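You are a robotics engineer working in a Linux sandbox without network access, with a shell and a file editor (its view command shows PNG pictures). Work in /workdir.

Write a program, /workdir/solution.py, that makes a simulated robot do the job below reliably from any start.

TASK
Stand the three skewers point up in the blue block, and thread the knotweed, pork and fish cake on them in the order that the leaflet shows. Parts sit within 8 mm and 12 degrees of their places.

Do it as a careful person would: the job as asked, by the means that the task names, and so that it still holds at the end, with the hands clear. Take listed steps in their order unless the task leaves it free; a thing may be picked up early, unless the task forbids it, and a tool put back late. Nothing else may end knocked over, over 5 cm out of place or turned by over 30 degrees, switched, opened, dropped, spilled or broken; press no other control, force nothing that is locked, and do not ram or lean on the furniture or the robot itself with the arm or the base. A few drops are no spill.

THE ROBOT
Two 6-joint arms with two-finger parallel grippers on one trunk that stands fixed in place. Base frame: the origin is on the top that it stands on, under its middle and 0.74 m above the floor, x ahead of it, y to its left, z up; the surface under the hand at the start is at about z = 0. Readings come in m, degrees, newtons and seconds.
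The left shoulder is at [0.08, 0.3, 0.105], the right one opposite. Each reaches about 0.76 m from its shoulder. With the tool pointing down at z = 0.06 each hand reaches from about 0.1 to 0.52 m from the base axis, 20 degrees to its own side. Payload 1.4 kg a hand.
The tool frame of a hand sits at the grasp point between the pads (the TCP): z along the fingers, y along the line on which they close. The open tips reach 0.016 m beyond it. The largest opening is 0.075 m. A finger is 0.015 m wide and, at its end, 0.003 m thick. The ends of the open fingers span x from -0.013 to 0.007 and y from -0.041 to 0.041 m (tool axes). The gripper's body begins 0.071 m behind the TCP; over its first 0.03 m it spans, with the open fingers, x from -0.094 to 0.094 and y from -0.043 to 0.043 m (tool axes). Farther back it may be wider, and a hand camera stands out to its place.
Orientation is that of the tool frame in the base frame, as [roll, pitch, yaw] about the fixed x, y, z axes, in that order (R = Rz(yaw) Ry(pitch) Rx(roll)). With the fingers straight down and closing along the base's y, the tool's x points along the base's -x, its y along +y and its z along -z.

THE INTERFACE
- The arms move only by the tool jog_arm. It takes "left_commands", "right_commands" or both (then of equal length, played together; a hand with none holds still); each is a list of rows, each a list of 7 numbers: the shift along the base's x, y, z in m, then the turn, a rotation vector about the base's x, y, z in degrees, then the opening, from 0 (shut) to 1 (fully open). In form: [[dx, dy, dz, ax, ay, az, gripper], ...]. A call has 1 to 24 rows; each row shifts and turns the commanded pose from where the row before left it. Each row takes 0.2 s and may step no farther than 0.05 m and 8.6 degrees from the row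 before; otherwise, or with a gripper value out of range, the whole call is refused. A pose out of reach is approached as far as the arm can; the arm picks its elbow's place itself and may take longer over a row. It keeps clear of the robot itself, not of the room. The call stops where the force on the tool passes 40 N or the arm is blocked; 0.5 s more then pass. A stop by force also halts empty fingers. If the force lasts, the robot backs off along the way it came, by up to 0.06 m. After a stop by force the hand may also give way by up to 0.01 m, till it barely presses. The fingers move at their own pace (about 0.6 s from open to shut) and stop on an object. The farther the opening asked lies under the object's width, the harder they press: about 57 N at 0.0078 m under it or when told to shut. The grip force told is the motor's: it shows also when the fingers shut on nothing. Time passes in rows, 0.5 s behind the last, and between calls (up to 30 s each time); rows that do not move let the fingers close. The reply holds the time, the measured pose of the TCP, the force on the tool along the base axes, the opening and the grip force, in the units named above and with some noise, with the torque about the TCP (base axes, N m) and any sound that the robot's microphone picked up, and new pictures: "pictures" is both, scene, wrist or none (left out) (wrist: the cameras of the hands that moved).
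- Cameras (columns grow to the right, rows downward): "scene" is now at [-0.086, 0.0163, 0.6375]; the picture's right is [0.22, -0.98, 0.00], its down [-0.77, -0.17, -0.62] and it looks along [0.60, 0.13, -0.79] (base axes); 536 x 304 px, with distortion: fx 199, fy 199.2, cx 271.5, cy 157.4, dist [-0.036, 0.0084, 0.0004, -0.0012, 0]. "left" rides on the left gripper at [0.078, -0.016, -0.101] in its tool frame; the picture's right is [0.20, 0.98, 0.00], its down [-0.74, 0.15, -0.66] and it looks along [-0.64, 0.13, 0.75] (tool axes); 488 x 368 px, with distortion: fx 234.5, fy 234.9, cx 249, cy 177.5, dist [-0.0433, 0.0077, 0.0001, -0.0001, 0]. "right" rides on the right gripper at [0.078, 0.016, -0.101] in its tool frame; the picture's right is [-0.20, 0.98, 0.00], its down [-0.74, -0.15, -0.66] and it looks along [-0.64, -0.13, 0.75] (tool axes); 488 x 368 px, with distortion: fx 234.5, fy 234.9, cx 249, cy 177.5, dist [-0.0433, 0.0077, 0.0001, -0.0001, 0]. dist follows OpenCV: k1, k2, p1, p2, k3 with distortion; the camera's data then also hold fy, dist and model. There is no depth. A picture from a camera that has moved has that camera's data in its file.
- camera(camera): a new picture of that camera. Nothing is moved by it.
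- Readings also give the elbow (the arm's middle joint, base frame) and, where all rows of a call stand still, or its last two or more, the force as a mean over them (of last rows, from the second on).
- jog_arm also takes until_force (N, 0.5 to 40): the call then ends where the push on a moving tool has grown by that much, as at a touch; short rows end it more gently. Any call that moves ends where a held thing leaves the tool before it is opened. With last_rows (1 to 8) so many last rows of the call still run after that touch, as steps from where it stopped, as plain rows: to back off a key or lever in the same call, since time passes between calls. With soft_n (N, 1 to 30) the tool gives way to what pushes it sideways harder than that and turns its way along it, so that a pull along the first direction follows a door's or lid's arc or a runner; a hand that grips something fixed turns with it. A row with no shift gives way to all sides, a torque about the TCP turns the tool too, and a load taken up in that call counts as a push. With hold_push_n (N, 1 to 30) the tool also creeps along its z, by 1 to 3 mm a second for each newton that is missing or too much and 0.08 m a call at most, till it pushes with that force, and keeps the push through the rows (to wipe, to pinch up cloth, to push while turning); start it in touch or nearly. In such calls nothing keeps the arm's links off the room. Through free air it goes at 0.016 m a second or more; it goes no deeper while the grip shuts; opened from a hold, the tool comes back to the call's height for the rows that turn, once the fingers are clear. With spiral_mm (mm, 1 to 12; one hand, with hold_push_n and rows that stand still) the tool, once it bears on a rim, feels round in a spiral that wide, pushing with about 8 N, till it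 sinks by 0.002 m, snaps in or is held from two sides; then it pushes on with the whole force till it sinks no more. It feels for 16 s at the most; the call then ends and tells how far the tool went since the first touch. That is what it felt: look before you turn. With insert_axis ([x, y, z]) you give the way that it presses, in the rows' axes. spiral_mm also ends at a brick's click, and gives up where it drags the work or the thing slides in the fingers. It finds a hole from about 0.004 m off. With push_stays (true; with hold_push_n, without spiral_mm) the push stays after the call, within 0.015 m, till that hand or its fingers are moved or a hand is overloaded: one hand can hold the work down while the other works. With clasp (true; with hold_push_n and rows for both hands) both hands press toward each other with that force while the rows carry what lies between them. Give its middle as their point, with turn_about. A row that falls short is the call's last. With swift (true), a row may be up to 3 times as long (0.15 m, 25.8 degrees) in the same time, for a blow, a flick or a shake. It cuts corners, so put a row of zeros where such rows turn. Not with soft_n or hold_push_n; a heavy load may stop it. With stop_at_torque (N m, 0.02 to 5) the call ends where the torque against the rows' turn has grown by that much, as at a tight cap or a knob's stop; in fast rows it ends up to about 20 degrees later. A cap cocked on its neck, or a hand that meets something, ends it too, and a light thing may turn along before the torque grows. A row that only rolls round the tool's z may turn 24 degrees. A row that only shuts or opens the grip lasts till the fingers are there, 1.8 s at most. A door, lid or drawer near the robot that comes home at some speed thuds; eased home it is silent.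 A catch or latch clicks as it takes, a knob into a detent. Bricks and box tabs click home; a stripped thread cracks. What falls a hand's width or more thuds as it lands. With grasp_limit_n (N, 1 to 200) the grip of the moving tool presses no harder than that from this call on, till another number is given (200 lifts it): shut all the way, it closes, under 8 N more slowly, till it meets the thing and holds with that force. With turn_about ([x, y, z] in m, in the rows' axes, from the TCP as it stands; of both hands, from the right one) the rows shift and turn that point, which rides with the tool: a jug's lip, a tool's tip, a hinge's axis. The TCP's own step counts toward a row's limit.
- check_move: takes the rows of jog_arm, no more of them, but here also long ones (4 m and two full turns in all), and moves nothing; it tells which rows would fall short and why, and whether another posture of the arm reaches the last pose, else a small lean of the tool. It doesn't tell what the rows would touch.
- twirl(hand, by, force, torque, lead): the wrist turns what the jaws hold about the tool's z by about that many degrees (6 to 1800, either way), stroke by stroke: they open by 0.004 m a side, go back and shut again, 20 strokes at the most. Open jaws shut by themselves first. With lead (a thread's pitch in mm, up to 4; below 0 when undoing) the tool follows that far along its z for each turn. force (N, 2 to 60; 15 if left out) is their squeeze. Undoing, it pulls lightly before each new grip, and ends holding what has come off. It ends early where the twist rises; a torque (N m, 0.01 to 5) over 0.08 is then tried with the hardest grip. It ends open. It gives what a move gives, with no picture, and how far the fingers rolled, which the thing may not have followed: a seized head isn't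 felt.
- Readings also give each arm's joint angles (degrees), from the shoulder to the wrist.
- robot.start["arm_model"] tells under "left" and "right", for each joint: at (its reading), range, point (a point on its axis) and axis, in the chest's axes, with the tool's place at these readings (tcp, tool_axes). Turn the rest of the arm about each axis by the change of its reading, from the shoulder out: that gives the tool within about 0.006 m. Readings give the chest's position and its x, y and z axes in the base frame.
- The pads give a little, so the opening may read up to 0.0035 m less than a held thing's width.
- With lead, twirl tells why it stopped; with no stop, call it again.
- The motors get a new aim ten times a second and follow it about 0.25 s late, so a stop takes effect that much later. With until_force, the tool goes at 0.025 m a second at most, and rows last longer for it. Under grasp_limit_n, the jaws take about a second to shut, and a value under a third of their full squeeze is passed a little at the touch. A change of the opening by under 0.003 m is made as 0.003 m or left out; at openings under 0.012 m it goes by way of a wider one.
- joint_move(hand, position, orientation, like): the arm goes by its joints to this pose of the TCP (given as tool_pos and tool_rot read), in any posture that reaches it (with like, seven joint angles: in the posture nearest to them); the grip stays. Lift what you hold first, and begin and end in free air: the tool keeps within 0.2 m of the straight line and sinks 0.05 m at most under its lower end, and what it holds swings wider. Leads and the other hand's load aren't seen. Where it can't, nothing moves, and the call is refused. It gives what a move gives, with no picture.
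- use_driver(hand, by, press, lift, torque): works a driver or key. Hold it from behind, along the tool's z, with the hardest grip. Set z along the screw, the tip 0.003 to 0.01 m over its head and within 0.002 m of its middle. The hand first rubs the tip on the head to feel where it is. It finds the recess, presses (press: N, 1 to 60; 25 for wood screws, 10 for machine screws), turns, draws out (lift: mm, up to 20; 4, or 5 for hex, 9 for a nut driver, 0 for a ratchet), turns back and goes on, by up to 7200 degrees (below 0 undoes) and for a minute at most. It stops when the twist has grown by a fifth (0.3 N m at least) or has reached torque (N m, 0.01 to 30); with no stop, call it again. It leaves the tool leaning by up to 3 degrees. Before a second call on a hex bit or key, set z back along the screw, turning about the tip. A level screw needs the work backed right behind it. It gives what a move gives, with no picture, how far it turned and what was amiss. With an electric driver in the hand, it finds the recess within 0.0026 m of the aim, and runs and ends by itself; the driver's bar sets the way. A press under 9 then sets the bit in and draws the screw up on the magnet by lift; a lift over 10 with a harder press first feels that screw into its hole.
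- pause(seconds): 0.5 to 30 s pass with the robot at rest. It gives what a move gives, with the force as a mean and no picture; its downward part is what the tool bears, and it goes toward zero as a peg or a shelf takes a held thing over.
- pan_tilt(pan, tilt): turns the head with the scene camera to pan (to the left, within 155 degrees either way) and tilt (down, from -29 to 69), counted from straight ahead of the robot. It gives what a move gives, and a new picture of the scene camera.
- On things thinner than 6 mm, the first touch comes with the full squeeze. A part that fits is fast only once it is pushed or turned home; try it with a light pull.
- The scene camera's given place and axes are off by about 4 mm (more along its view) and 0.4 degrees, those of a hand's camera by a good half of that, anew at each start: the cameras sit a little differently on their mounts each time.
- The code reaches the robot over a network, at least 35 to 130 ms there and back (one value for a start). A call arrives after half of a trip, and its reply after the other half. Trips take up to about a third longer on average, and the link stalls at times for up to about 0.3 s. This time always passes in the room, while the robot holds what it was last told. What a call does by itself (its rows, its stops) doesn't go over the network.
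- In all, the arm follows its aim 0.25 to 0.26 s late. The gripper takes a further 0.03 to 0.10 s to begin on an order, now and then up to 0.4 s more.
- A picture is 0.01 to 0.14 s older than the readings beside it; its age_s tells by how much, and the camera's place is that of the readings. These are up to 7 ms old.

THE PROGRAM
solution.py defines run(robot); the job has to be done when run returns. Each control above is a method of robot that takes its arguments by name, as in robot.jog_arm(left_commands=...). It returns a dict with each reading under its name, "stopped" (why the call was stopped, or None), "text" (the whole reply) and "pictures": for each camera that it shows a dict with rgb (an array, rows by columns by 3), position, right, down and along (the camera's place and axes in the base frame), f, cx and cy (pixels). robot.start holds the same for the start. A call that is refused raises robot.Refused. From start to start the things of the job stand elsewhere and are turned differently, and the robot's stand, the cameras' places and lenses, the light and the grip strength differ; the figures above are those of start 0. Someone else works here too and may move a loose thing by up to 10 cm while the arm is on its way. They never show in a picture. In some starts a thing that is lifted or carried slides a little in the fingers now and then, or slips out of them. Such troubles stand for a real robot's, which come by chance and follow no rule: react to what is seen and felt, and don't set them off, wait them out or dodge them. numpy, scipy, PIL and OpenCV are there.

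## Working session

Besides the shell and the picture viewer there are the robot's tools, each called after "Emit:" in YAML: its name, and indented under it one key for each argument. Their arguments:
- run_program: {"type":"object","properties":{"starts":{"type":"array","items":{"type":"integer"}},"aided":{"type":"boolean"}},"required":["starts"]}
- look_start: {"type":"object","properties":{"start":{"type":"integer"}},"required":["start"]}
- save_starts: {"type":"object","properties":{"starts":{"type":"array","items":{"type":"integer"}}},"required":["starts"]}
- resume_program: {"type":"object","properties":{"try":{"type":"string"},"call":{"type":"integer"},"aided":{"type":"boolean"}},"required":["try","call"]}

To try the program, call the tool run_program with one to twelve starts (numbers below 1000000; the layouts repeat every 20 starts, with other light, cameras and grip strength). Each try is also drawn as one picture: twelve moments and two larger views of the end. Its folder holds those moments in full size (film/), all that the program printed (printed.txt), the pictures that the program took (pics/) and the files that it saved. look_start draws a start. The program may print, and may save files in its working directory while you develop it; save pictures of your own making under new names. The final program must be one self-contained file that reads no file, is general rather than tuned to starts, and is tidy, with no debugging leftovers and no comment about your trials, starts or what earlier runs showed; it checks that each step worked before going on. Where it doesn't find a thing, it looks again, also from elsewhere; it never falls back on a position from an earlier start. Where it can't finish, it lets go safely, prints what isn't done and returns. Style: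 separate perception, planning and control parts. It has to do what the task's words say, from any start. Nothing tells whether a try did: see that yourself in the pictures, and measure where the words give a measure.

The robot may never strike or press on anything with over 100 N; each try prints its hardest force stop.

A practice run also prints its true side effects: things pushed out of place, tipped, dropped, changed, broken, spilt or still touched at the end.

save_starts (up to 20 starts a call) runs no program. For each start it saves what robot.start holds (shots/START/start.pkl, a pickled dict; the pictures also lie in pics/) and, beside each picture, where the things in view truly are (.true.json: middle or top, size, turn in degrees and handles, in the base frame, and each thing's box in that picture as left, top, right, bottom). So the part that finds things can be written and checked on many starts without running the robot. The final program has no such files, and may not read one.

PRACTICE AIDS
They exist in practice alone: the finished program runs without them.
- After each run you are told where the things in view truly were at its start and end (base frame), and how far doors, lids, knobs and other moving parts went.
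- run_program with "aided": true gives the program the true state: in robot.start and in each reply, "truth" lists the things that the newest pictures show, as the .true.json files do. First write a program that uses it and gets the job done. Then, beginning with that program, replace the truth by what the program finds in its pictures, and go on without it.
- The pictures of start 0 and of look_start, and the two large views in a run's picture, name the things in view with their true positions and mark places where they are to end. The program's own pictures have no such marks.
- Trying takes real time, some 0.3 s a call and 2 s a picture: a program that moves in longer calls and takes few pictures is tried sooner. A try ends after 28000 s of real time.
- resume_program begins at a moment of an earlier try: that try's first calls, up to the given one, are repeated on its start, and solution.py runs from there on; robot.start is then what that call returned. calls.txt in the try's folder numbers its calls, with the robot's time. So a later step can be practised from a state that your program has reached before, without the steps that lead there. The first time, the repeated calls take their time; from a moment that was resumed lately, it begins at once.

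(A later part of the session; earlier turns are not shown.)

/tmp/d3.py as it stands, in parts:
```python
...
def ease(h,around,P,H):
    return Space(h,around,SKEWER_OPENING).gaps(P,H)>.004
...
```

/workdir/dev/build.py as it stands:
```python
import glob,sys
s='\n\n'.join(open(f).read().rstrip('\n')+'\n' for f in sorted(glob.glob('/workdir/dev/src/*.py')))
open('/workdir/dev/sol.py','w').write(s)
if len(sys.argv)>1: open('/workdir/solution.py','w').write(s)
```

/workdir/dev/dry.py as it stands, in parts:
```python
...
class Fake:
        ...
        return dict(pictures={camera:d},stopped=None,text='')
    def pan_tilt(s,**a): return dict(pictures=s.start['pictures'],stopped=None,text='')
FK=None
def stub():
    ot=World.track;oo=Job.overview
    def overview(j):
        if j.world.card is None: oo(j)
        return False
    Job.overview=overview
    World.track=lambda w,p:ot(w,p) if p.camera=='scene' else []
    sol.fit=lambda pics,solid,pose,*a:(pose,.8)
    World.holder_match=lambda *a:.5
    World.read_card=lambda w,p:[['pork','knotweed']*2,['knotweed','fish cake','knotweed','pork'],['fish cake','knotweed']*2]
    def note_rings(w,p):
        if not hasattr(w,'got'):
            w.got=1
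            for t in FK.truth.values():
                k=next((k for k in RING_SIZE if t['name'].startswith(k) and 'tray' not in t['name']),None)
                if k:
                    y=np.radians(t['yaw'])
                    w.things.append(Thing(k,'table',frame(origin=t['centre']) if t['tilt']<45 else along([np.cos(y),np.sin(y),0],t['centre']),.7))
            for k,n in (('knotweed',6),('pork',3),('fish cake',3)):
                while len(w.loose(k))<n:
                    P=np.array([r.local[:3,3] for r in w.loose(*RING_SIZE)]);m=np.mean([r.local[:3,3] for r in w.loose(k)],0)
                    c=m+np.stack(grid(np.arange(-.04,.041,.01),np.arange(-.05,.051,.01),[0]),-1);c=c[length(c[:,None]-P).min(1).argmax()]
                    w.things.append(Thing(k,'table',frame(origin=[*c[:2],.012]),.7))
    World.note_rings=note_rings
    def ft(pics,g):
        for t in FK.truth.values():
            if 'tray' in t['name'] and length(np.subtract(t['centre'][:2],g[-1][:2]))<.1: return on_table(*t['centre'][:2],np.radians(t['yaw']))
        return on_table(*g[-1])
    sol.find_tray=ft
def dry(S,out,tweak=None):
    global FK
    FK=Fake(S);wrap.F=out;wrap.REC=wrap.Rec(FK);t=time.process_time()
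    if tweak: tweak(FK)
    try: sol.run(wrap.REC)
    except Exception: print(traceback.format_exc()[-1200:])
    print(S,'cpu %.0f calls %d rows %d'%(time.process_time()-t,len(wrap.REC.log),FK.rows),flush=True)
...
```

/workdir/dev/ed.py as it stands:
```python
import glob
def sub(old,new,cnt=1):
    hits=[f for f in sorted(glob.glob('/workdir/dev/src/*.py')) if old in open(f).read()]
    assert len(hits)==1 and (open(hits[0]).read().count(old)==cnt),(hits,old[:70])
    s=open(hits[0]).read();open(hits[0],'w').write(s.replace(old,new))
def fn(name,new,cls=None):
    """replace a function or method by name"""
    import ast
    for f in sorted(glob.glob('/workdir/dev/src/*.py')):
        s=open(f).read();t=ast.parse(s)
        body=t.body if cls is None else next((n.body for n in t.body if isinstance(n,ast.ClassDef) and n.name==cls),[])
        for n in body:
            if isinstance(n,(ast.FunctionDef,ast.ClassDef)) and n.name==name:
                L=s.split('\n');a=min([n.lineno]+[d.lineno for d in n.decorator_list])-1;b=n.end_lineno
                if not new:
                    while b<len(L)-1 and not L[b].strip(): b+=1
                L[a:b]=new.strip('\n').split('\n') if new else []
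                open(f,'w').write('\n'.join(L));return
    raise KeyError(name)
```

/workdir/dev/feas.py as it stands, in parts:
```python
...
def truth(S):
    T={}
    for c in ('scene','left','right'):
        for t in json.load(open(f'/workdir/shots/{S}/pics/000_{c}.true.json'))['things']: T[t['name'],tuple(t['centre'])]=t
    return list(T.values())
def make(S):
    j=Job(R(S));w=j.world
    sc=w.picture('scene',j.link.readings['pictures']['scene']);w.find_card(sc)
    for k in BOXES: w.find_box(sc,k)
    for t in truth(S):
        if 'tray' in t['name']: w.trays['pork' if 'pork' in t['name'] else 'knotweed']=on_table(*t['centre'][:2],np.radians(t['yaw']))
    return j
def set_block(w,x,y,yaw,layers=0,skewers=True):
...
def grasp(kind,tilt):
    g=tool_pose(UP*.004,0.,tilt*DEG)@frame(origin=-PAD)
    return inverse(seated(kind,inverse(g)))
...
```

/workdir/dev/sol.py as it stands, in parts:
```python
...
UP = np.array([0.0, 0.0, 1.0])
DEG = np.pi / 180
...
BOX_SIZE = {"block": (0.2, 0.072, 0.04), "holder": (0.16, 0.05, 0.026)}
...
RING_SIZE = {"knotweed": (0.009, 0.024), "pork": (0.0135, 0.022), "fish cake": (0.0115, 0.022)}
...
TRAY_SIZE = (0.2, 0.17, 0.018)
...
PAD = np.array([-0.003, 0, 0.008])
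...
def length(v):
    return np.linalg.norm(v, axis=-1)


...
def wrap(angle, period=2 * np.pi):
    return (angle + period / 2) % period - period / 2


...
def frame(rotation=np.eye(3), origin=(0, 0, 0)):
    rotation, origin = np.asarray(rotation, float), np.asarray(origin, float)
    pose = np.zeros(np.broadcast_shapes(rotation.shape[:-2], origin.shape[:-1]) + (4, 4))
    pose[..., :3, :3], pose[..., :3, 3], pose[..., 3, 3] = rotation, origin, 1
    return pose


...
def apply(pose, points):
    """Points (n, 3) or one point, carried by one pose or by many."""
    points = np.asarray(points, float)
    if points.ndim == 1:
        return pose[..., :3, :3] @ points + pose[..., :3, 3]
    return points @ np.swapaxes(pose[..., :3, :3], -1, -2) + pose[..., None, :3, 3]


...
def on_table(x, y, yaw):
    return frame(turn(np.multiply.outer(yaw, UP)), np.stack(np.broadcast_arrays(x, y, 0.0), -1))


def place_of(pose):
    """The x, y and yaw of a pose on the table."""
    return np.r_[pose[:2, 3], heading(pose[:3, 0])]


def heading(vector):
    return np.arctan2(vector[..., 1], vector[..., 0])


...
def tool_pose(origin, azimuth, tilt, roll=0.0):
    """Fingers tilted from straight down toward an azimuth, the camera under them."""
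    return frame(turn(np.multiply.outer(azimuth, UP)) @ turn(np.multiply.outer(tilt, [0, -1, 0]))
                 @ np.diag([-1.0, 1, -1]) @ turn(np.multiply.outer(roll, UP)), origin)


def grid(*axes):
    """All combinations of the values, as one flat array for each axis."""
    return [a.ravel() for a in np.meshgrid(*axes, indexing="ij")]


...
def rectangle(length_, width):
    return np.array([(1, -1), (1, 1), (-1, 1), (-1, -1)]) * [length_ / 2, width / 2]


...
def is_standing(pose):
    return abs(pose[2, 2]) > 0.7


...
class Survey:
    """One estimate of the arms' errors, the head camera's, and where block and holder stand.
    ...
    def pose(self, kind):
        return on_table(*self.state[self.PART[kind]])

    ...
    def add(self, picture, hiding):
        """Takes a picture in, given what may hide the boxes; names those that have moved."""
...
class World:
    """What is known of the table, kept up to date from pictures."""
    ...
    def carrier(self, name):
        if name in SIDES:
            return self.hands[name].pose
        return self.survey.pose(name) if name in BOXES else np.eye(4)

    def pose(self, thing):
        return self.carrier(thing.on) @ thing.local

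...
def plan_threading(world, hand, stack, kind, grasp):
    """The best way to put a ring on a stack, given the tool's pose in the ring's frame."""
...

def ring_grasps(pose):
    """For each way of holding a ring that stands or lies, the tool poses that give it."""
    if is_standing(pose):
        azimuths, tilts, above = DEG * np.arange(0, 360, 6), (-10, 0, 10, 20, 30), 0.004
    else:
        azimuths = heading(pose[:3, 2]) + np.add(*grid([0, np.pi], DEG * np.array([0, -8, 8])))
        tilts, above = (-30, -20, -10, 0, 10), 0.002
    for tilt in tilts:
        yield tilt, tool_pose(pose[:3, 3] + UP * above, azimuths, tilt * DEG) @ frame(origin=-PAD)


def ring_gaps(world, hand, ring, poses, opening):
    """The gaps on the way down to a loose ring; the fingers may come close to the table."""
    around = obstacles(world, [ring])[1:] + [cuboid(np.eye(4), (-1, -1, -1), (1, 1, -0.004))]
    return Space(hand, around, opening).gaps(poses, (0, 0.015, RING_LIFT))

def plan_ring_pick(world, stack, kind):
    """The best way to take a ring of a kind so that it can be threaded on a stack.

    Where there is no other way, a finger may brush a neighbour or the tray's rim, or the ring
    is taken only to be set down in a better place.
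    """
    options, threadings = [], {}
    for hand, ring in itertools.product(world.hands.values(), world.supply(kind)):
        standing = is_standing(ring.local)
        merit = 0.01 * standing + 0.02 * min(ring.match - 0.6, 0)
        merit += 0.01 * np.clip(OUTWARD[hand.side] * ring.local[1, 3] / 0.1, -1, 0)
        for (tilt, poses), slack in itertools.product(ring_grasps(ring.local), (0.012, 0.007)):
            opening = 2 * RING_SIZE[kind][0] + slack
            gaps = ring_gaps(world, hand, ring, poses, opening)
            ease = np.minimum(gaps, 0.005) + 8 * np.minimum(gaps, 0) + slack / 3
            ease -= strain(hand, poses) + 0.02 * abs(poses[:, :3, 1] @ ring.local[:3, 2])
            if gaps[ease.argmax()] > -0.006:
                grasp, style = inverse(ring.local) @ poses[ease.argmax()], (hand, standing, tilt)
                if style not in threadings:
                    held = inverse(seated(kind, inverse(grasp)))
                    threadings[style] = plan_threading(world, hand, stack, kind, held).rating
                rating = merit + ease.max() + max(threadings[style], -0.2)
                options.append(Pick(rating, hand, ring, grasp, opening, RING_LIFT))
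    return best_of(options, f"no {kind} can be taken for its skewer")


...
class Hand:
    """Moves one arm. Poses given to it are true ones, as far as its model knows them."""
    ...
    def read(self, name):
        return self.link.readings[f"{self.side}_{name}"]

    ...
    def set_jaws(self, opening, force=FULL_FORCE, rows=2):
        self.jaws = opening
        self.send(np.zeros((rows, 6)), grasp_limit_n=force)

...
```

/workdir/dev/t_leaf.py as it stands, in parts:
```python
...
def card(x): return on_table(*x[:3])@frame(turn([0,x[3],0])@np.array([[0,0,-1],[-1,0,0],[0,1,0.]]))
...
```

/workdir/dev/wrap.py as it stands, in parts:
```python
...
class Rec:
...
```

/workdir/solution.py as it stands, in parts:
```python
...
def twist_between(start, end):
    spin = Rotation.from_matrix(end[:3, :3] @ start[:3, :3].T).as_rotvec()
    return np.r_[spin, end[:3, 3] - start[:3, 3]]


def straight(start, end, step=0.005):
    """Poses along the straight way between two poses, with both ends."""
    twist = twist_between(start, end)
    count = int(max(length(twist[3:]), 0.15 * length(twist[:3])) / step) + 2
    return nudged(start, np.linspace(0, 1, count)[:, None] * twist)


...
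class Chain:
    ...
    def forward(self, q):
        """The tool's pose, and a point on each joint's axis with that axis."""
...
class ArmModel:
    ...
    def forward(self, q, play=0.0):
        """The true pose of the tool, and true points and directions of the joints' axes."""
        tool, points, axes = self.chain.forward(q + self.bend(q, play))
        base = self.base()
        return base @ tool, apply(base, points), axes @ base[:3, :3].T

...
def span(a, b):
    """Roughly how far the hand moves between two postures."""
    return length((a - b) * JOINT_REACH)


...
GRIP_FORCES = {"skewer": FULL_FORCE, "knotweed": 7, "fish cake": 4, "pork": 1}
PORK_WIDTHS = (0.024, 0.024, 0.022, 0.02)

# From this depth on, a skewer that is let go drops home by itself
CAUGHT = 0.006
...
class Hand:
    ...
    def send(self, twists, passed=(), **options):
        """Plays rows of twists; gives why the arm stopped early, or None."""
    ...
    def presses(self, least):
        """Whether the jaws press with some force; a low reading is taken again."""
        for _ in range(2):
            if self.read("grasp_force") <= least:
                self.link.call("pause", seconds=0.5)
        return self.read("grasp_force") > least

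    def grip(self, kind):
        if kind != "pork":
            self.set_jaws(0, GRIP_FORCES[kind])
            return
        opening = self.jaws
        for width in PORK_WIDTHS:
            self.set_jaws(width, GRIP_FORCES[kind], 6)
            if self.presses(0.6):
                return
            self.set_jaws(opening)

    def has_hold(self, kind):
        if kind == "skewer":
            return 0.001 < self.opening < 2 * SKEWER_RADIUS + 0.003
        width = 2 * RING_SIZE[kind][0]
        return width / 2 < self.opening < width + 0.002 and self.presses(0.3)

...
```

```bash
cd /workdir; cat > dev/feas2.py <<'EOF'
from feas import *
def rect(p,size): return apply(p,np.c_[rectangle(*size[:2]),np.zeros(4)])[:,:2].astype(np.float32)
def hits(a,b): return cv2.intersectConvexConvex(a,b)[0]>0
def moves(w,n,rnd):
    p0=place_of(w.carrier('block'));out=[]
    others=[rect(w.carrier('holder'),BOX_SIZE['holder'])]+[rect(t,TRAY_SIZE) for t in w.trays.values()]
    others+=[rect(w.card@frame(origin=(.1,0,0)),(.2,.42)),rect(on_table(0,0,0),(.08,.08)),rect(on_table(.07,.3,0),(.09,.2)),rect(on_table(.07,-.3,0),(.09,.2))]
    for _ in range(400):
        a=rnd.uniform(0,2*np.pi);p=p0+rnd.uniform(.06,.1)*np.array([np.cos(a),np.sin(a),0])
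        if not any(hits(rect(on_table(*p),(.21,.082)),o) for o in others): out.append(p)
        if len(out)==n: break
    return out
if __name__=='__main__':
  for S in range(int(sys.argv[1]),20,2):
    j=make(S);w=j.world;rnd=np.random.default_rng(S)
    if len(w.trays)<2: print(S,'trays',list(w.trays))
    for p in moves(w,8,rnd):
        bad=[]
        for L in (0,1,3):
            set_block(w,*p,L)
            for i,s in enumerate(w.stacks):
                k=s.wanted[L];h=j.hands['left' if k=='knotweed' else 'right']
                ok=lambda ts:any(plan_threading(w,h,s,k,grasp(k,t)).rating>-.5 for t in ts)
                if not ok((30,20,10,0,-10)): bad.append((L,i,k[0],w.pose(s.skewer)[:2,3].round(3).tolist(),[t for t in (-30,-20,40,45) if ok([t])]))
        print(S,(p*[1,1,1/DEG]).round(3),bad or '',flush=True)
EOF
cd dev; (timeout 560 python3 feas2.py 0 > ../tmp/f0.txt 2>&1 &) ; timeout 560 python3 feas2.py 1 > ../tmp/f1.txt 2>&1; sleep 5; cat ../tmp/f0.txt ../tmp/f1.txt | wc -l; grep -h -E "\(|trays|Error" ../tmp/f0.txt ../tmp/f1.txt | cut -c1-330
```

```text
180
0 trays []
2 trays []
2 [  0.327  -0.083 -43.893] [(1, 2, 'k', [0.371, -0.126], [40, 45]), (3, 2, 'k', [0.371, -0.126], [40, 45])]
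4 trays ['pork']
4 [ 0.18  -0.166 -9.898] [(1, 2, 'k', [0.241, -0.177], [40, 45]), (3, 2, 'k', [0.241, -0.177], [40, 45])]
4 [ 0.26  -0.183 -9.898] [(0, 1, 'k', [0.26, -0.183], [40, 45]), (1, 2, 'k', [0.321, -0.194], [45]), (3, 2, 'k', [0.321, -0.194], [45])]
4 [ 0.156 -0.081 -9.898] [(1, 0, 'k', [0.095, -0.07], [-30, -20, 40, 45]), (3, 0, 'k', [0.095, -0.07], [-30, -20, 40, 45])]
4 [ 0.14  -0.12  -9.898] [(1, 0, 'k', [0.079, -0.109], [-30, 40, 45]), (3, 0, 'k', [0.079, -0.109], [-30, 40, 45])]
4 [ 0.154 -0.131 -9.898] [(1, 0, 'k', [0.093, -0.121], [-30, 40, 45]), (3, 0, 'k', [0.093, -0.121], [-30, 40, 45])]
6 trays []
6 [  0.32   -0.091 -45.581] [(1, 2, 'k', [0.363, -0.136], [40, 45]), (3, 2, 'k', [0.363, -0.136], [40, 45])]
8 trays []
8 [  0.372  -0.117 -37.608] [(0, 1, 'k', [0.372, -0.117], [40, 45]), (1, 2, 'k', [0.421, -0.155], [45]), (3, 2, 'k', [0.421, -0.155], [45])]
8 [  0.274  -0.099 -37.608] [(1, 2, 'k', [0.323, -0.137], [40, 45]), (3, 2, 'k', [0.323, -0.137], [40, 45])]
8 [  0.284  -0.099 -37.608] [(1, 2, 'k', [0.333, -0.137], [40, 45]), (3, 2, 'k', [0.333, -0.137], [40, 45])]
8 [  0.288  -0.09  -37.608] [(1, 2, 'k', [0.337, -0.127], [40, 45]), (3, 2, 'k', [0.337, -0.127], [40, 45])]
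10 trays []
10 [  0.166   0.042 -11.162] [(1, 0, 'k', [0.105, 0.054], [-30, 40, 45]), (3, 0, 'k', [0.105, 0.054], [-30, 40, 45])]
10 [  0.174  -0.044 -11.162] [(0, 0, 'p', [0.113, -0.032], [40, 45]), (1, 0, 'k', [0.113, -0.032], [-30, -20, 45]), (3, 0, 'k', [0.113, -0.032], [-30, -20, 45])]
12 trays []
12 [  0.298  -0.1   -53.798] [(1, 2, 'k', [0.334, -0.15], [40, 45]), (3, 2, 'k', [0.334, -0.15], [40, 45])]
12 [  0.287  -0.083 -53.798] [(1, 2, 'k', [0.323, -0.133], [40, 45]), (3, 2, 'k', [0.323, -0.133], [40, 45])]
14 trays []
14 [ 0.152  0.097 33.453] [(1, 0, 'k', [0.1, 0.063], [40, 45]), (3, 0, 'k', [0.1, 0.063], [40, 45])]
16 trays []
16 [ 0.374  0.033 66.179] [(0, 2, 'p', [0.399, 0.09], [40, 45])]
16 [ 0.347  0.039 66.179] [(0, 2, 'p', [0.372, 0.095], [40, 45])]
18 trays []
18 [  0.347  -0.057 -71.317] [(1, 2, 'k', [0.367, -0.116], [40, 45]), (3, 2, 'k', [0.367, -0.116], [40, 45])]
1 trays []
3 trays []
5 trays []
5 [ 0.302 -0.179  6.353] [(0, 1, 'k', [0.302, -0.179], [40, 45]), (1, 0, 'k', [0.24, -0.186], [40, 45]), (1, 2, 'k', [0.364, -0.172], [45]), (3, 0, 'k', [0.24, -0.186], [40, 45]), (3, 2, 'k', [0.364, -0.172], [45])]
5 [ 0.366 -0.062  6.353] [(1, 2, 'k', [0.428, -0.055], [40, 45]), (3, 2, 'k', [0.428, -0.055], [40, 45])]
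5 [ 0.346 -0.148  6.353] [(0, 1, 'k', [0.346, -0.148], [40, 45]), (1, 0, 'k', [0.284, -0.155], [40, 45]), (1, 2, 'k', [0.407, -0.141], [45]), (3, 0, 'k', [0.284, -0.155], [40, 45]), (3, 2, 'k', [0.407, -0.141], [45])]
7 trays []
7 [  0.239  -0.115 -68.188] [(1, 2, 'k', [0.262, -0.172], [40, 45]), (3, 2, 'k', [0.262, -0.172], [40, 45])]
7 [  0.251  -0.122 -68.188] [(1, 2, 'k', [0.274, -0.18], [40, 45]), (3, 2, 'k', [0.274, -0.18], [40, 45])]
9 trays []
9 [ 0.132 -0.061 43.225] [(1, 0, 'k', [0.087, -0.103], [40, 45]), (3, 0, 'k', [0.087, -0.103], [40, 45])]
9 [ 0.143  0.    43.225] [(0, 0, 'f', [0.098, -0.042], [-30, 40, 45]), (1, 0, 'k', [0.098, -0.042], [-20]), (3, 0, 'k', [0.098, -0.042], [-30, -20])]
11 trays []
11 [ 0.284 -0.132 43.026] [(1, 0, 'k', [0.238, -0.174], [40, 45]), (3, 0, 'k', [0.238, -0.174], [40, 45])]
11 [ 0.356 -0.136 43.026] [(0, 1, 'k', [0.356, -0.136], [40, 45]), (1, 0, 'k', [0.31, -0.179], [40, 45]), (1, 2, 'k', [0.401, -0.094], [40, 45]), (3, 0, 'k', [0.31, -0.179], [40, 45]), (3, 2, 'k', [0.401, -0.094], [40, 45])]
11 [ 0.366 -0.11  43.026] [(0, 1, 'k', [0.366, -0.11], [40, 45]), (1, 0, 'k', [0.321, -0.152], [40, 45]), (1, 2, 'k', [0.411, -0.067], [40, 45]), (3, 0, 'k', [0.321, -0.152], [40, 45]), (3, 2, 'k', [0.411, -0.067], [40, 45])]
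13 trays []
13 [  0.381  -0.086 -89.525] [(0, 1, 'k', [0.381, -0.086], [40, 45]), (1, 2, 'k', [0.382, -0.148], [40, 45]), (3, 2, 'k', [0.382, -0.148], [40, 45])]
13 [  0.345  -0.08  -89.525] [(1, 2, 'k', [0.346, -0.142], [40, 45]), (3, 2, 'k', [0.346, -0.142], [40, 45])]
13 [  0.403  -0.068 -89.525] [(0, 1, 'k', [0.403, -0.068], [40, 45]), (1, 2, 'k', [0.404, -0.13], [40, 45]), (3, 2, 'k', [0.404, -0.13], [40, 45])]
13 [  0.386   0.023 -89.525] [(0, 0, 'p', [0.386, 0.085], [40, 45])]
13 [  0.351  -0.085 -89.525] [(1, 2, 'k', [0.351, -0.147], [40, 45]), (3, 2, 'k', [0.351, -0.147], [40, 45])]
13 [  0.35   -0.089 -89.525] [(1, 2, 'k', [0.351, -0.151], [40, 45]), (3, 2, 'k', [0.351, -0.151], [40, 45])]
15 trays ['knotweed']
15 [ 0.154  0.102 -9.322] [(0, 0, 'p', [0.093, 0.112], [40, 45])]
15 [ 0.122  0.097 -9.322] [(0, 0, 'p', [0.06, 0.107], [40, 45])]
15 [ 0.118  0.109 -9.322] [(0, 0, 'p', [0.057, 0.119], [45])]
15 [ 0.276  0.162 -9.322] [(0, 2, 'f', [0.337, 0.152], [40, 45]), (1, 1, 'f', [0.276, 0.162], [40, 45]), (3, 1, 'p', [0.276, 0.162], [40, 45])]
17 trays ['pork']
17 [  0.118   0.034 -55.499] [(0, 0, 'p', [0.082, 0.085], [45])]
19 trays []
```

```bash
cd /workdir; sed -n 60,120p dev/dry.py | cut -c1-260; sed -n '/^def plan_watch/,/^@dataclass/p' dev/src/30_plan.py; python3 - <<'EOF'
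import json
d=json.load(open('/workdir/shots/0/pics/000_scene.true.json'));print(d.keys());print([t['name'] for t in d['things']])
EOF
```

```text
        return on_table(*g[-1])
    sol.find_tray=ft
def dry(S,out,tweak=None):
    global FK
    FK=Fake(S);wrap.F=out;wrap.REC=wrap.Rec(FK);t=time.process_time()
    if tweak: tweak(FK)
    try: sol.run(wrap.REC)
    except Exception: print(traceback.format_exc()[-1200:])
    print(S,'cpu %.0f calls %d rows %d'%(time.process_time()-t,len(wrap.REC.log),FK.rows),flush=True)
if __name__=='__main__':
    Job.ATTEMPTS=3;stub();wrap.install();wrap.keep=lambda *a:0
    for S in map(int,sys.argv[1:]): dry(S,open(f'/workdir/tmp/dry{S}.txt','w'))
def plan_watch(world, hand, worker_poses, points):
    """A pose from which one hand's camera sees the other's work from the side.

    No other skewer should show before or behind the work.
    """
    worker, target = world.other(hand), points.mean(0)
    fingers = hand_spheres(worker.side, round(worker.opening, 3))
    hiding = np.vstack([carried(worker_poses[0], fingers), world.thing_spheres(SIDES)])
    own = unit((target - apply(worker_poses[0], worker.lens[:3, 3])) * [1, 1, 0])
    shafts = np.vstack([rod(*apply(world.pose(thing), thing.extent()[0]), 0.012, 14)
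                        for thing in world.things if thing.kind == "skewer"])
    shafts = shafts[length(shafts[:, :2] - target[:2]) > 0.03]

    def merit(_, eyes):
        sight = unit(target - eyes)
        across = abs(np.cross(unit(sight * [1, 1, 0]), own)[:, 2])
        rating = 2 * share_in_sight(eyes, points, np.vstack([hiding, shafts]))
        rating += share_in_sight(2 * target - eyes, points, shafts) + 1.5 * np.minimum(across, 0.85)
        return rating - 4 * np.maximum(length(target - eyes), 0.17) - abs(sight[:, 2] + 0.5)

    reserved = [part for posture in worker.model.backward(worker_poses)
                for part in arm_obstacles(worker, posture, worker.opening + 0.02)]
    return choose_view(transit_space(world, hand, reserved), points, MARGIN, merit)


@dataclass
dict_keys(['time_s', 'things'])
['blue skewer block', 'bamboo skewer', 'bamboo skewer', 'bamboo skewer', 'pork roll', 'knotweed ring', 'pork roll', 'knotweed ring', 'knotweed ring', 'fish cake ring', 'knotweed ring', 'pork roll', 'fish cake ring', 'knotweed ring', 'fish cake ring', 'knotweed ring']
```

```bash
cd /workdir; cat > tmp/e3.py <<'EOF'
import sys;sys.path.insert(0,'dev')
from ed import *
fn('ring_grasps','''
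def ring_grasps(pose):
    """For each way of holding a ring that stands or lies, the tool poses that give it.

    The slanted ways for a standing ring are for skewers that cannot be reached otherwise.
    """
    if is_standing(pose):
        azimuths, above = DEG * np.arange(0, 360, 6), 0.004
        tilts = (-30, -20, -10, 0, 10, 20, 30, 38, 45)
    else:
        azimuths = heading(pose[:3, 2]) + np.add(*grid([0, np.pi], DEG * np.array([0, -8, 8])))
        tilts, above = (-30, -20, -10, 0, 10), 0.002
    for tilt in tilts:
        yield tilt, tool_pose(pose[:3, 3] + UP * above, azimuths, tilt * DEG) @ frame(origin=-PAD)
''')
sub('''                rating = merit + ease.max() + max(threadings[style], -0.2)
''','''                rating = merit + ease.max() + max(threadings[style], -0.2)
                rating -= 0.002 * standing * max(abs(tilt - 10) - 20, 0)
''')
EOF
python3 tmp/e3.py; python3 dev/build.py
python3 - <<'EOF'
s=open('/workdir/dev/dry.py').read()
s=s.replace("""    def pan_tilt(s,**a)""","""    def pause(s,**a): return dict(s.r,stopped=None,text='')
    def pan_tilt(s,**a)""")
s=s.replace("""        if j.world.card is None: oo(j)
""","""        if j.world.card is None:
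            oo(j)
            if FK.block is not None: j.world.survey.state[Survey.PART['block']]=FK.block
""")
s=s.replace("""    World.holder_match=""","""    Hand.has_hold=lambda h,k:True
    Hand.grip=lambda h,k:h.set_jaws(.003 if k=='skewer' else 2*RING_SIZE[k][0]-.001)
    World.note_twist=lambda *a:None
    World.holder_match=""")
s=s.replace("""def dry(S,out,tweak=None):
    global FK
    FK=Fake(S);""","""def dry(S,out,block=None,tweak=None):
    global FK
    FK=Fake(S);FK.block=block;""")
s=s.replace("wrap.REC=wrap.Rec(FK);","wrap.REC=wrap.Rec(FK);wrap.REC.out=open(os.devnull,'wb');")
s=s.replace("""    for S in map(int,sys.argv[1:]): dry(S,open(f'/workdir/tmp/dry{S}.txt','w'))""","""    for a in sys.argv[1:]:
        S,*b=a.split(',');print('==',a,flush=True);dry(int(S),open(f'/workdir/tmp/dry{a}.txt','w'),np.array(b,float)*[1,1,DEG] if b else None)""")
open('/workdir/dev/dry.py','w').write(s)
EOF
cd tmp; (timeout 570 python3 ../dev/dry.py 4,0.162,-0.059,-10 5,0.346,-0.148,6.4 > d0.txt 2>&1 &); timeout 570 python3 ../dev/dry.py 15,0.122,0.097,-9.3 8,0.372,-0.117,-37.6 > d1.txt 2>&1; sleep 3; cat d0.txt d1.txt | cut -c1-200
```

```text
== 4,0.162,-0.059,-10
[426] Done.
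4 cpu 44 calls 426 rows 2561
== 5,0.346,-0.148,6.4
== 15,0.122,0.097,-9.3
[427] Done.
15 cpu 49 calls 427 rows 2691
== 8,0.372,-0.117,-37.6
[431] Done.
8 cpu 44 calls 431 rows 2621
```

```bash
cd /workdir/tmp; sleep 45; cat d0.txt; grep -E "PICK|PRINT|watcher" dry4,0.162,-0.059,-10.txt | cut -c1-150 | head -34; grep -E "PICK|PRINT" dry5,0*.txt | cut -c1-150
```

```text
== 4,0.162,-0.059,-10
[426] Done.
4 cpu 44 calls 426 rows 2561
== 5,0.346,-0.148,6.4
[421] Done.
5 cpu 53 calls 421 rows 2509
[46] PICK left skewer [335.7  37.6   6. ] tilt 15 az -18 rating 0.0295 open 0.026 m 1.00
[59]   watcher [ 255.  -114.3   62.1] tilt 43 az -96 dist 194 worker tilt 15 az -110 down to 118
[81] PICK left skewer [236.6  50.9   6. ] tilt 25 az -18 rating 0.0308 open 0.026 m 1.00
[95]   watcher [ 307.6 -143.9   68.2] tilt 38 az -105 dist 196 worker tilt 25 az -110 down to 118
[117] PICK right skewer [286.1  44.2   6. ] tilt 55 az 12 rating 0.0297 open 0.026 m 1.00
[133]   watcher [204.4 -18.  188.6] tilt 49 az -171 dist 265 worker tilt 55 az 100 down to 117
[155] PICK right pork [ 228. -350.   12.] tilt 38 az -78 rating -0.0089 open 0.039 m 0.70
[168]   watcher [170.2  19.2 158.3] tilt 75 az 57 dist 200 worker tilt 38 az 140 down to 128
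[178] PICK left knotweed [292. 163.  13.] tilt 30 az -54 rating 0.0167 open 0.03 m 0.70
[191]   watcher [ 141.2 -155.6  189.7] tilt 60 az -24 dist 209 worker tilt 30 az -90 down to 90
[202] PICK right fish cake [ 292. -298.   12.] tilt 30 az 30 rating 0.0164 open 0.035 m 0.70
[213]   watcher [208.7  31.5 185.5] tilt 59 az 21 dist 209 worker tilt 30 az 80 down to 89
[224] PICK left knotweed [252. 213.  10.] tilt 10 az -7 rating 0.0076 open 0.03 m 0.70
[236]   watcher [ 141.4 -107.6  144.8] tilt 67 az -114 dist 170 worker tilt 80 az -120 down to 91
[246] PICK right fish cake [ 292. -350.   12.] tilt 30 az -42 rating 0.0197 open 0.035 m 0.70
[259]   watcher [305.3 -50.8 245.2] tilt 71 az -180 dist 250 worker tilt 30 az 90 down to 92
[270] PICK left knotweed [292. 215.  13.] tilt 30 az -102 rating 0.0207 open 0.03 m 0.70
[282]   watcher [ 134.3 -114.6  248.5] tilt 69 az -36 dist 239 worker tilt 30 az -90 down to 91
[293] PICK right pork [ 228. -298.   12.] tilt 38 az -66 rating -0.0035 open 0.039 m 0.70
[305]   watcher [170.2  19.2 158.3] tilt 75 az 57 dist 200 worker tilt 38 az 140 down to 125
[315] PICK left knotweed [292. 267.  13.] tilt 30 az 66 rating 0.0206 open 0.03 m 0.70
[327]   watcher [ 162.6 -157.2  187.2] tilt 75 az -20 dist 208 worker tilt 30 az -70 down to 109
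[337] PICK right fish cake [ 292. -402.   12.] tilt 30 az -0 rating 0.0204 open 0.035 m 0.70
[348]   watcher [187.1  70.6 175.6] tilt 27 az 16 dist 220 worker tilt 30 az 90 down to 108
[358] PICK left knotweed [247. 156.  10.] tilt 0 az -52 rating 0.0111 open 0.03 m 0.70
[369]   watcher [ 141.4 -107.6  144.8] tilt 67 az -114 dist 170 worker tilt 90 az -120 down to 119
[379] PICK right pork [ 228. -402.   12.] tilt 30 az -90 rating 0.0204 open 0.039 m 0.70
[393]   watcher [304.6 -62.4 233.7] tilt 67 az -170 dist 241 worker tilt 30 az 90 down to 132
[403] PICK left knotweed [228. 267.  13.] tilt 30 az -90 rating 0.0207 open 0.03 m 0.70
[414]   watcher [ 186.4 -164.2  122.7] tilt 54 az -27 dist 187 worker tilt 30 az -90 down to 131
[426] PRINT Done.
[45] PICK right skewer [285.8  28.8   6. ] tilt 25 az 2 rating 0.0301 open 0.026 m 1.00
[81] PICK left skewer [335.8  30.7   6. ] tilt 35 az 22 rating 0.0307 open 0.026 m 1.00
[119] PICK left skewer [385.7  32.6   6. ] tilt 45 az 22 rating 0.0293 open 0.026 m 1.00
[155] PICK right fish cake [ 342. -298.   12.] tilt 30 az 6 rating 0.0180 open 0.035 m 0.70
[178] PICK left knotweed [277. 162.  10.] tilt 20 az 34 rating 0.0092 open 0.03 m 0.70
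[200] PICK right pork [ 278. -298.   12.] tilt 30 az 78 rating 0.0171 open 0.039 m 0.70
[223] PICK left knotweed [328. 157.  10.] tilt 10 az -95 rating 0.0087 open 0.03 m 0.70
[245] PICK right fish cake [ 332. -400.   12.] tilt 30 az -12 rating 0.0193 open 0.035 m 0.70
[268] PICK left knotweed [321. 224.  10.] tilt 20 az 113 rating 0.0032 open 0.03 m 0.70
[291] PICK right fish cake [ 342. -350.   12.] tilt 30 az 72 rating 0.0221 open 0.035 m 0.70
[312] PICK left knotweed [356. 212.  13.] tilt 38 az 54 rating 0.0052 open 0.03 m 0.70
[333] PICK right pork [ 278. -350.   12.] tilt 30 az -54 rating 0.0205 open 0.039 m 0.70
[354] PICK left knotweed [361. 264.  13.] tilt 38 az 24 rating 0.0044 open 0.03 m 0.70
[375] PICK right pork [ 278. -402.   12.] tilt 30 az -54 rating 0.0203 open 0.039 m 0.70
[397] PICK right knotweed [297. 270.  13.] tilt 38 az 72 rating -0.0047 open 0.03 m 0.70
[421] PRINT Done.
```

```bash
cd /workdir; cat > dev/cases.py <<'EOF'
from feas import *
from feas2 import rect,hits
out=[]
for S in range(20):
    j=make(S);w=j.world;rnd=np.random.default_rng(S);T=truth(S)
    for k,names in (('knotweed',['knotweed ring']),('pork',['pork roll','fish cake ring'])):
        if k not in w.trays: w.trays[k]=on_table(*np.mean([t['centre'][:2] for t in T if t['name'] in names],0),np.pi/2)
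    p0=place_of(w.carrier('block'))
    others=[rect(w.carrier('holder'),BOX_SIZE['holder'])]+[rect(t,TRAY_SIZE) for t in w.trays.values()]
    others+=[rect(w.card@frame(origin=(.1,0,0)),(.2,.42)),rect(on_table(0,0,0),(.07,.07)),rect(on_table(.07,.3,0),(.09,.2)),rect(on_table(.07,-.3,0),(.09,.2))]
    got=[]
    for a in rnd.permutation(np.arange(0,360,10))*DEG:
        p=p0+.097*np.array([np.cos(a),np.sin(a),0])
        if not any(hits(rect(on_table(*p),(.204,.076)),o) for o in others) and all(length(p-g)>.05 for g in got): got.append(p)
    out+=['%d,%.3f,%.3f,%.0f'%(S,p[0],p[1],p[2]/DEG) for p in got]
open('/workdir/tmp/cases.txt','w').write('\n'.join(out));print(len(out))
EOF
cd dev; python3 cases.py; cd ../tmp; rm -f dry*,*.txt; mkdir -p mc; cp ../dev/sol.py mc/sol_at_mc.py
(awk 'NR%2==0' cases.txt | xargs python3 ../dev/dry.py > d0.txt 2>&1 &) ; (awk 'NR%2==1' cases.txt | xargs python3 ../dev/dry.py > d1.txt 2>&1 &) ; sleep 2
```

```text
85
```

```bash
cd /workdir; cat > tmp/e4.py <<'EOF'
import sys;sys.path.insert(0,'dev')
from ed import *
fn('follow','''
    def paced(self, postures, pace):
        """The way on through postures in steps of about pace metres, easing off toward the end."""
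        postures = np.vstack([self.q, postures])
        dense = np.vstack([np.linspace(a, b, int(abs(b - a).max() / (2 * DEG)) + 2)
                           for a, b in zip(postures, postures[1:])])
        twists = twists_along(self.model.chain.forward(dense)[0])
        sizes = np.maximum(length(twists[:, 3:]), 0.22 * length(twists[:, :3]))
        effort = np.r_[0, np.cumsum(sizes)]
        steps = np.r_[np.ones(int(effort[-1] / pace)), 0.7, 0.3]
        marks = np.r_[0, np.cumsum(steps)] / steps.sum() * effort[-1]
        return np.stack([np.interp(marks, effort, angles) for angles in dense.T], -1)

    def follow(self, postures, pace, **options):
        """Moves on through postures. A light grip may stop that although the load is there."""
        self.resting = False
        for _ in range(6):
            passed = self.paced(postures, pace)
            twists = twists_along(self.model.chain.forward(passed)[0])
            stopped = self.send(twists, passed, **options)
            if not (stopped and "left the tool" in stopped and self.presses(LEAST_GRIP)):
                break
            postures = passed[1 + span(passed[:-1], self.q).argmin():]
        return stopped
''','Hand')
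sub('''def straight(start, end, step=0.005):''','''def twists_along(poses):
    return np.array([twist_between(a, b) for a, b in zip(poses, poses[1:])])


def straight(start, end, step=0.005):''')
sub('''PORK_WIDTHS = (0.024, 0.024, 0.022, 0.02)
''','''PORK_WIDTHS = (0.024, 0.024, 0.022, 0.02)
LEAST_GRIP = 0.3
''')
sub('self.presses(0.6)','self.presses(2 * LEAST_GRIP)')
sub('self.presses(0.3)','self.presses(LEAST_GRIP)')
EOF
python3 tmp/e4.py; python3 dev/build.py; cp solution.py tmp/solution_023.py; cp tmp/stub.py solution.py; cat solution.py; cat tmp/d0.txt tmp/d1.txt | grep -v "^==" | cut -c1-150
```

```text
import sys
sys.path.insert(0,'/workdir/dev')
from wrap import run
```

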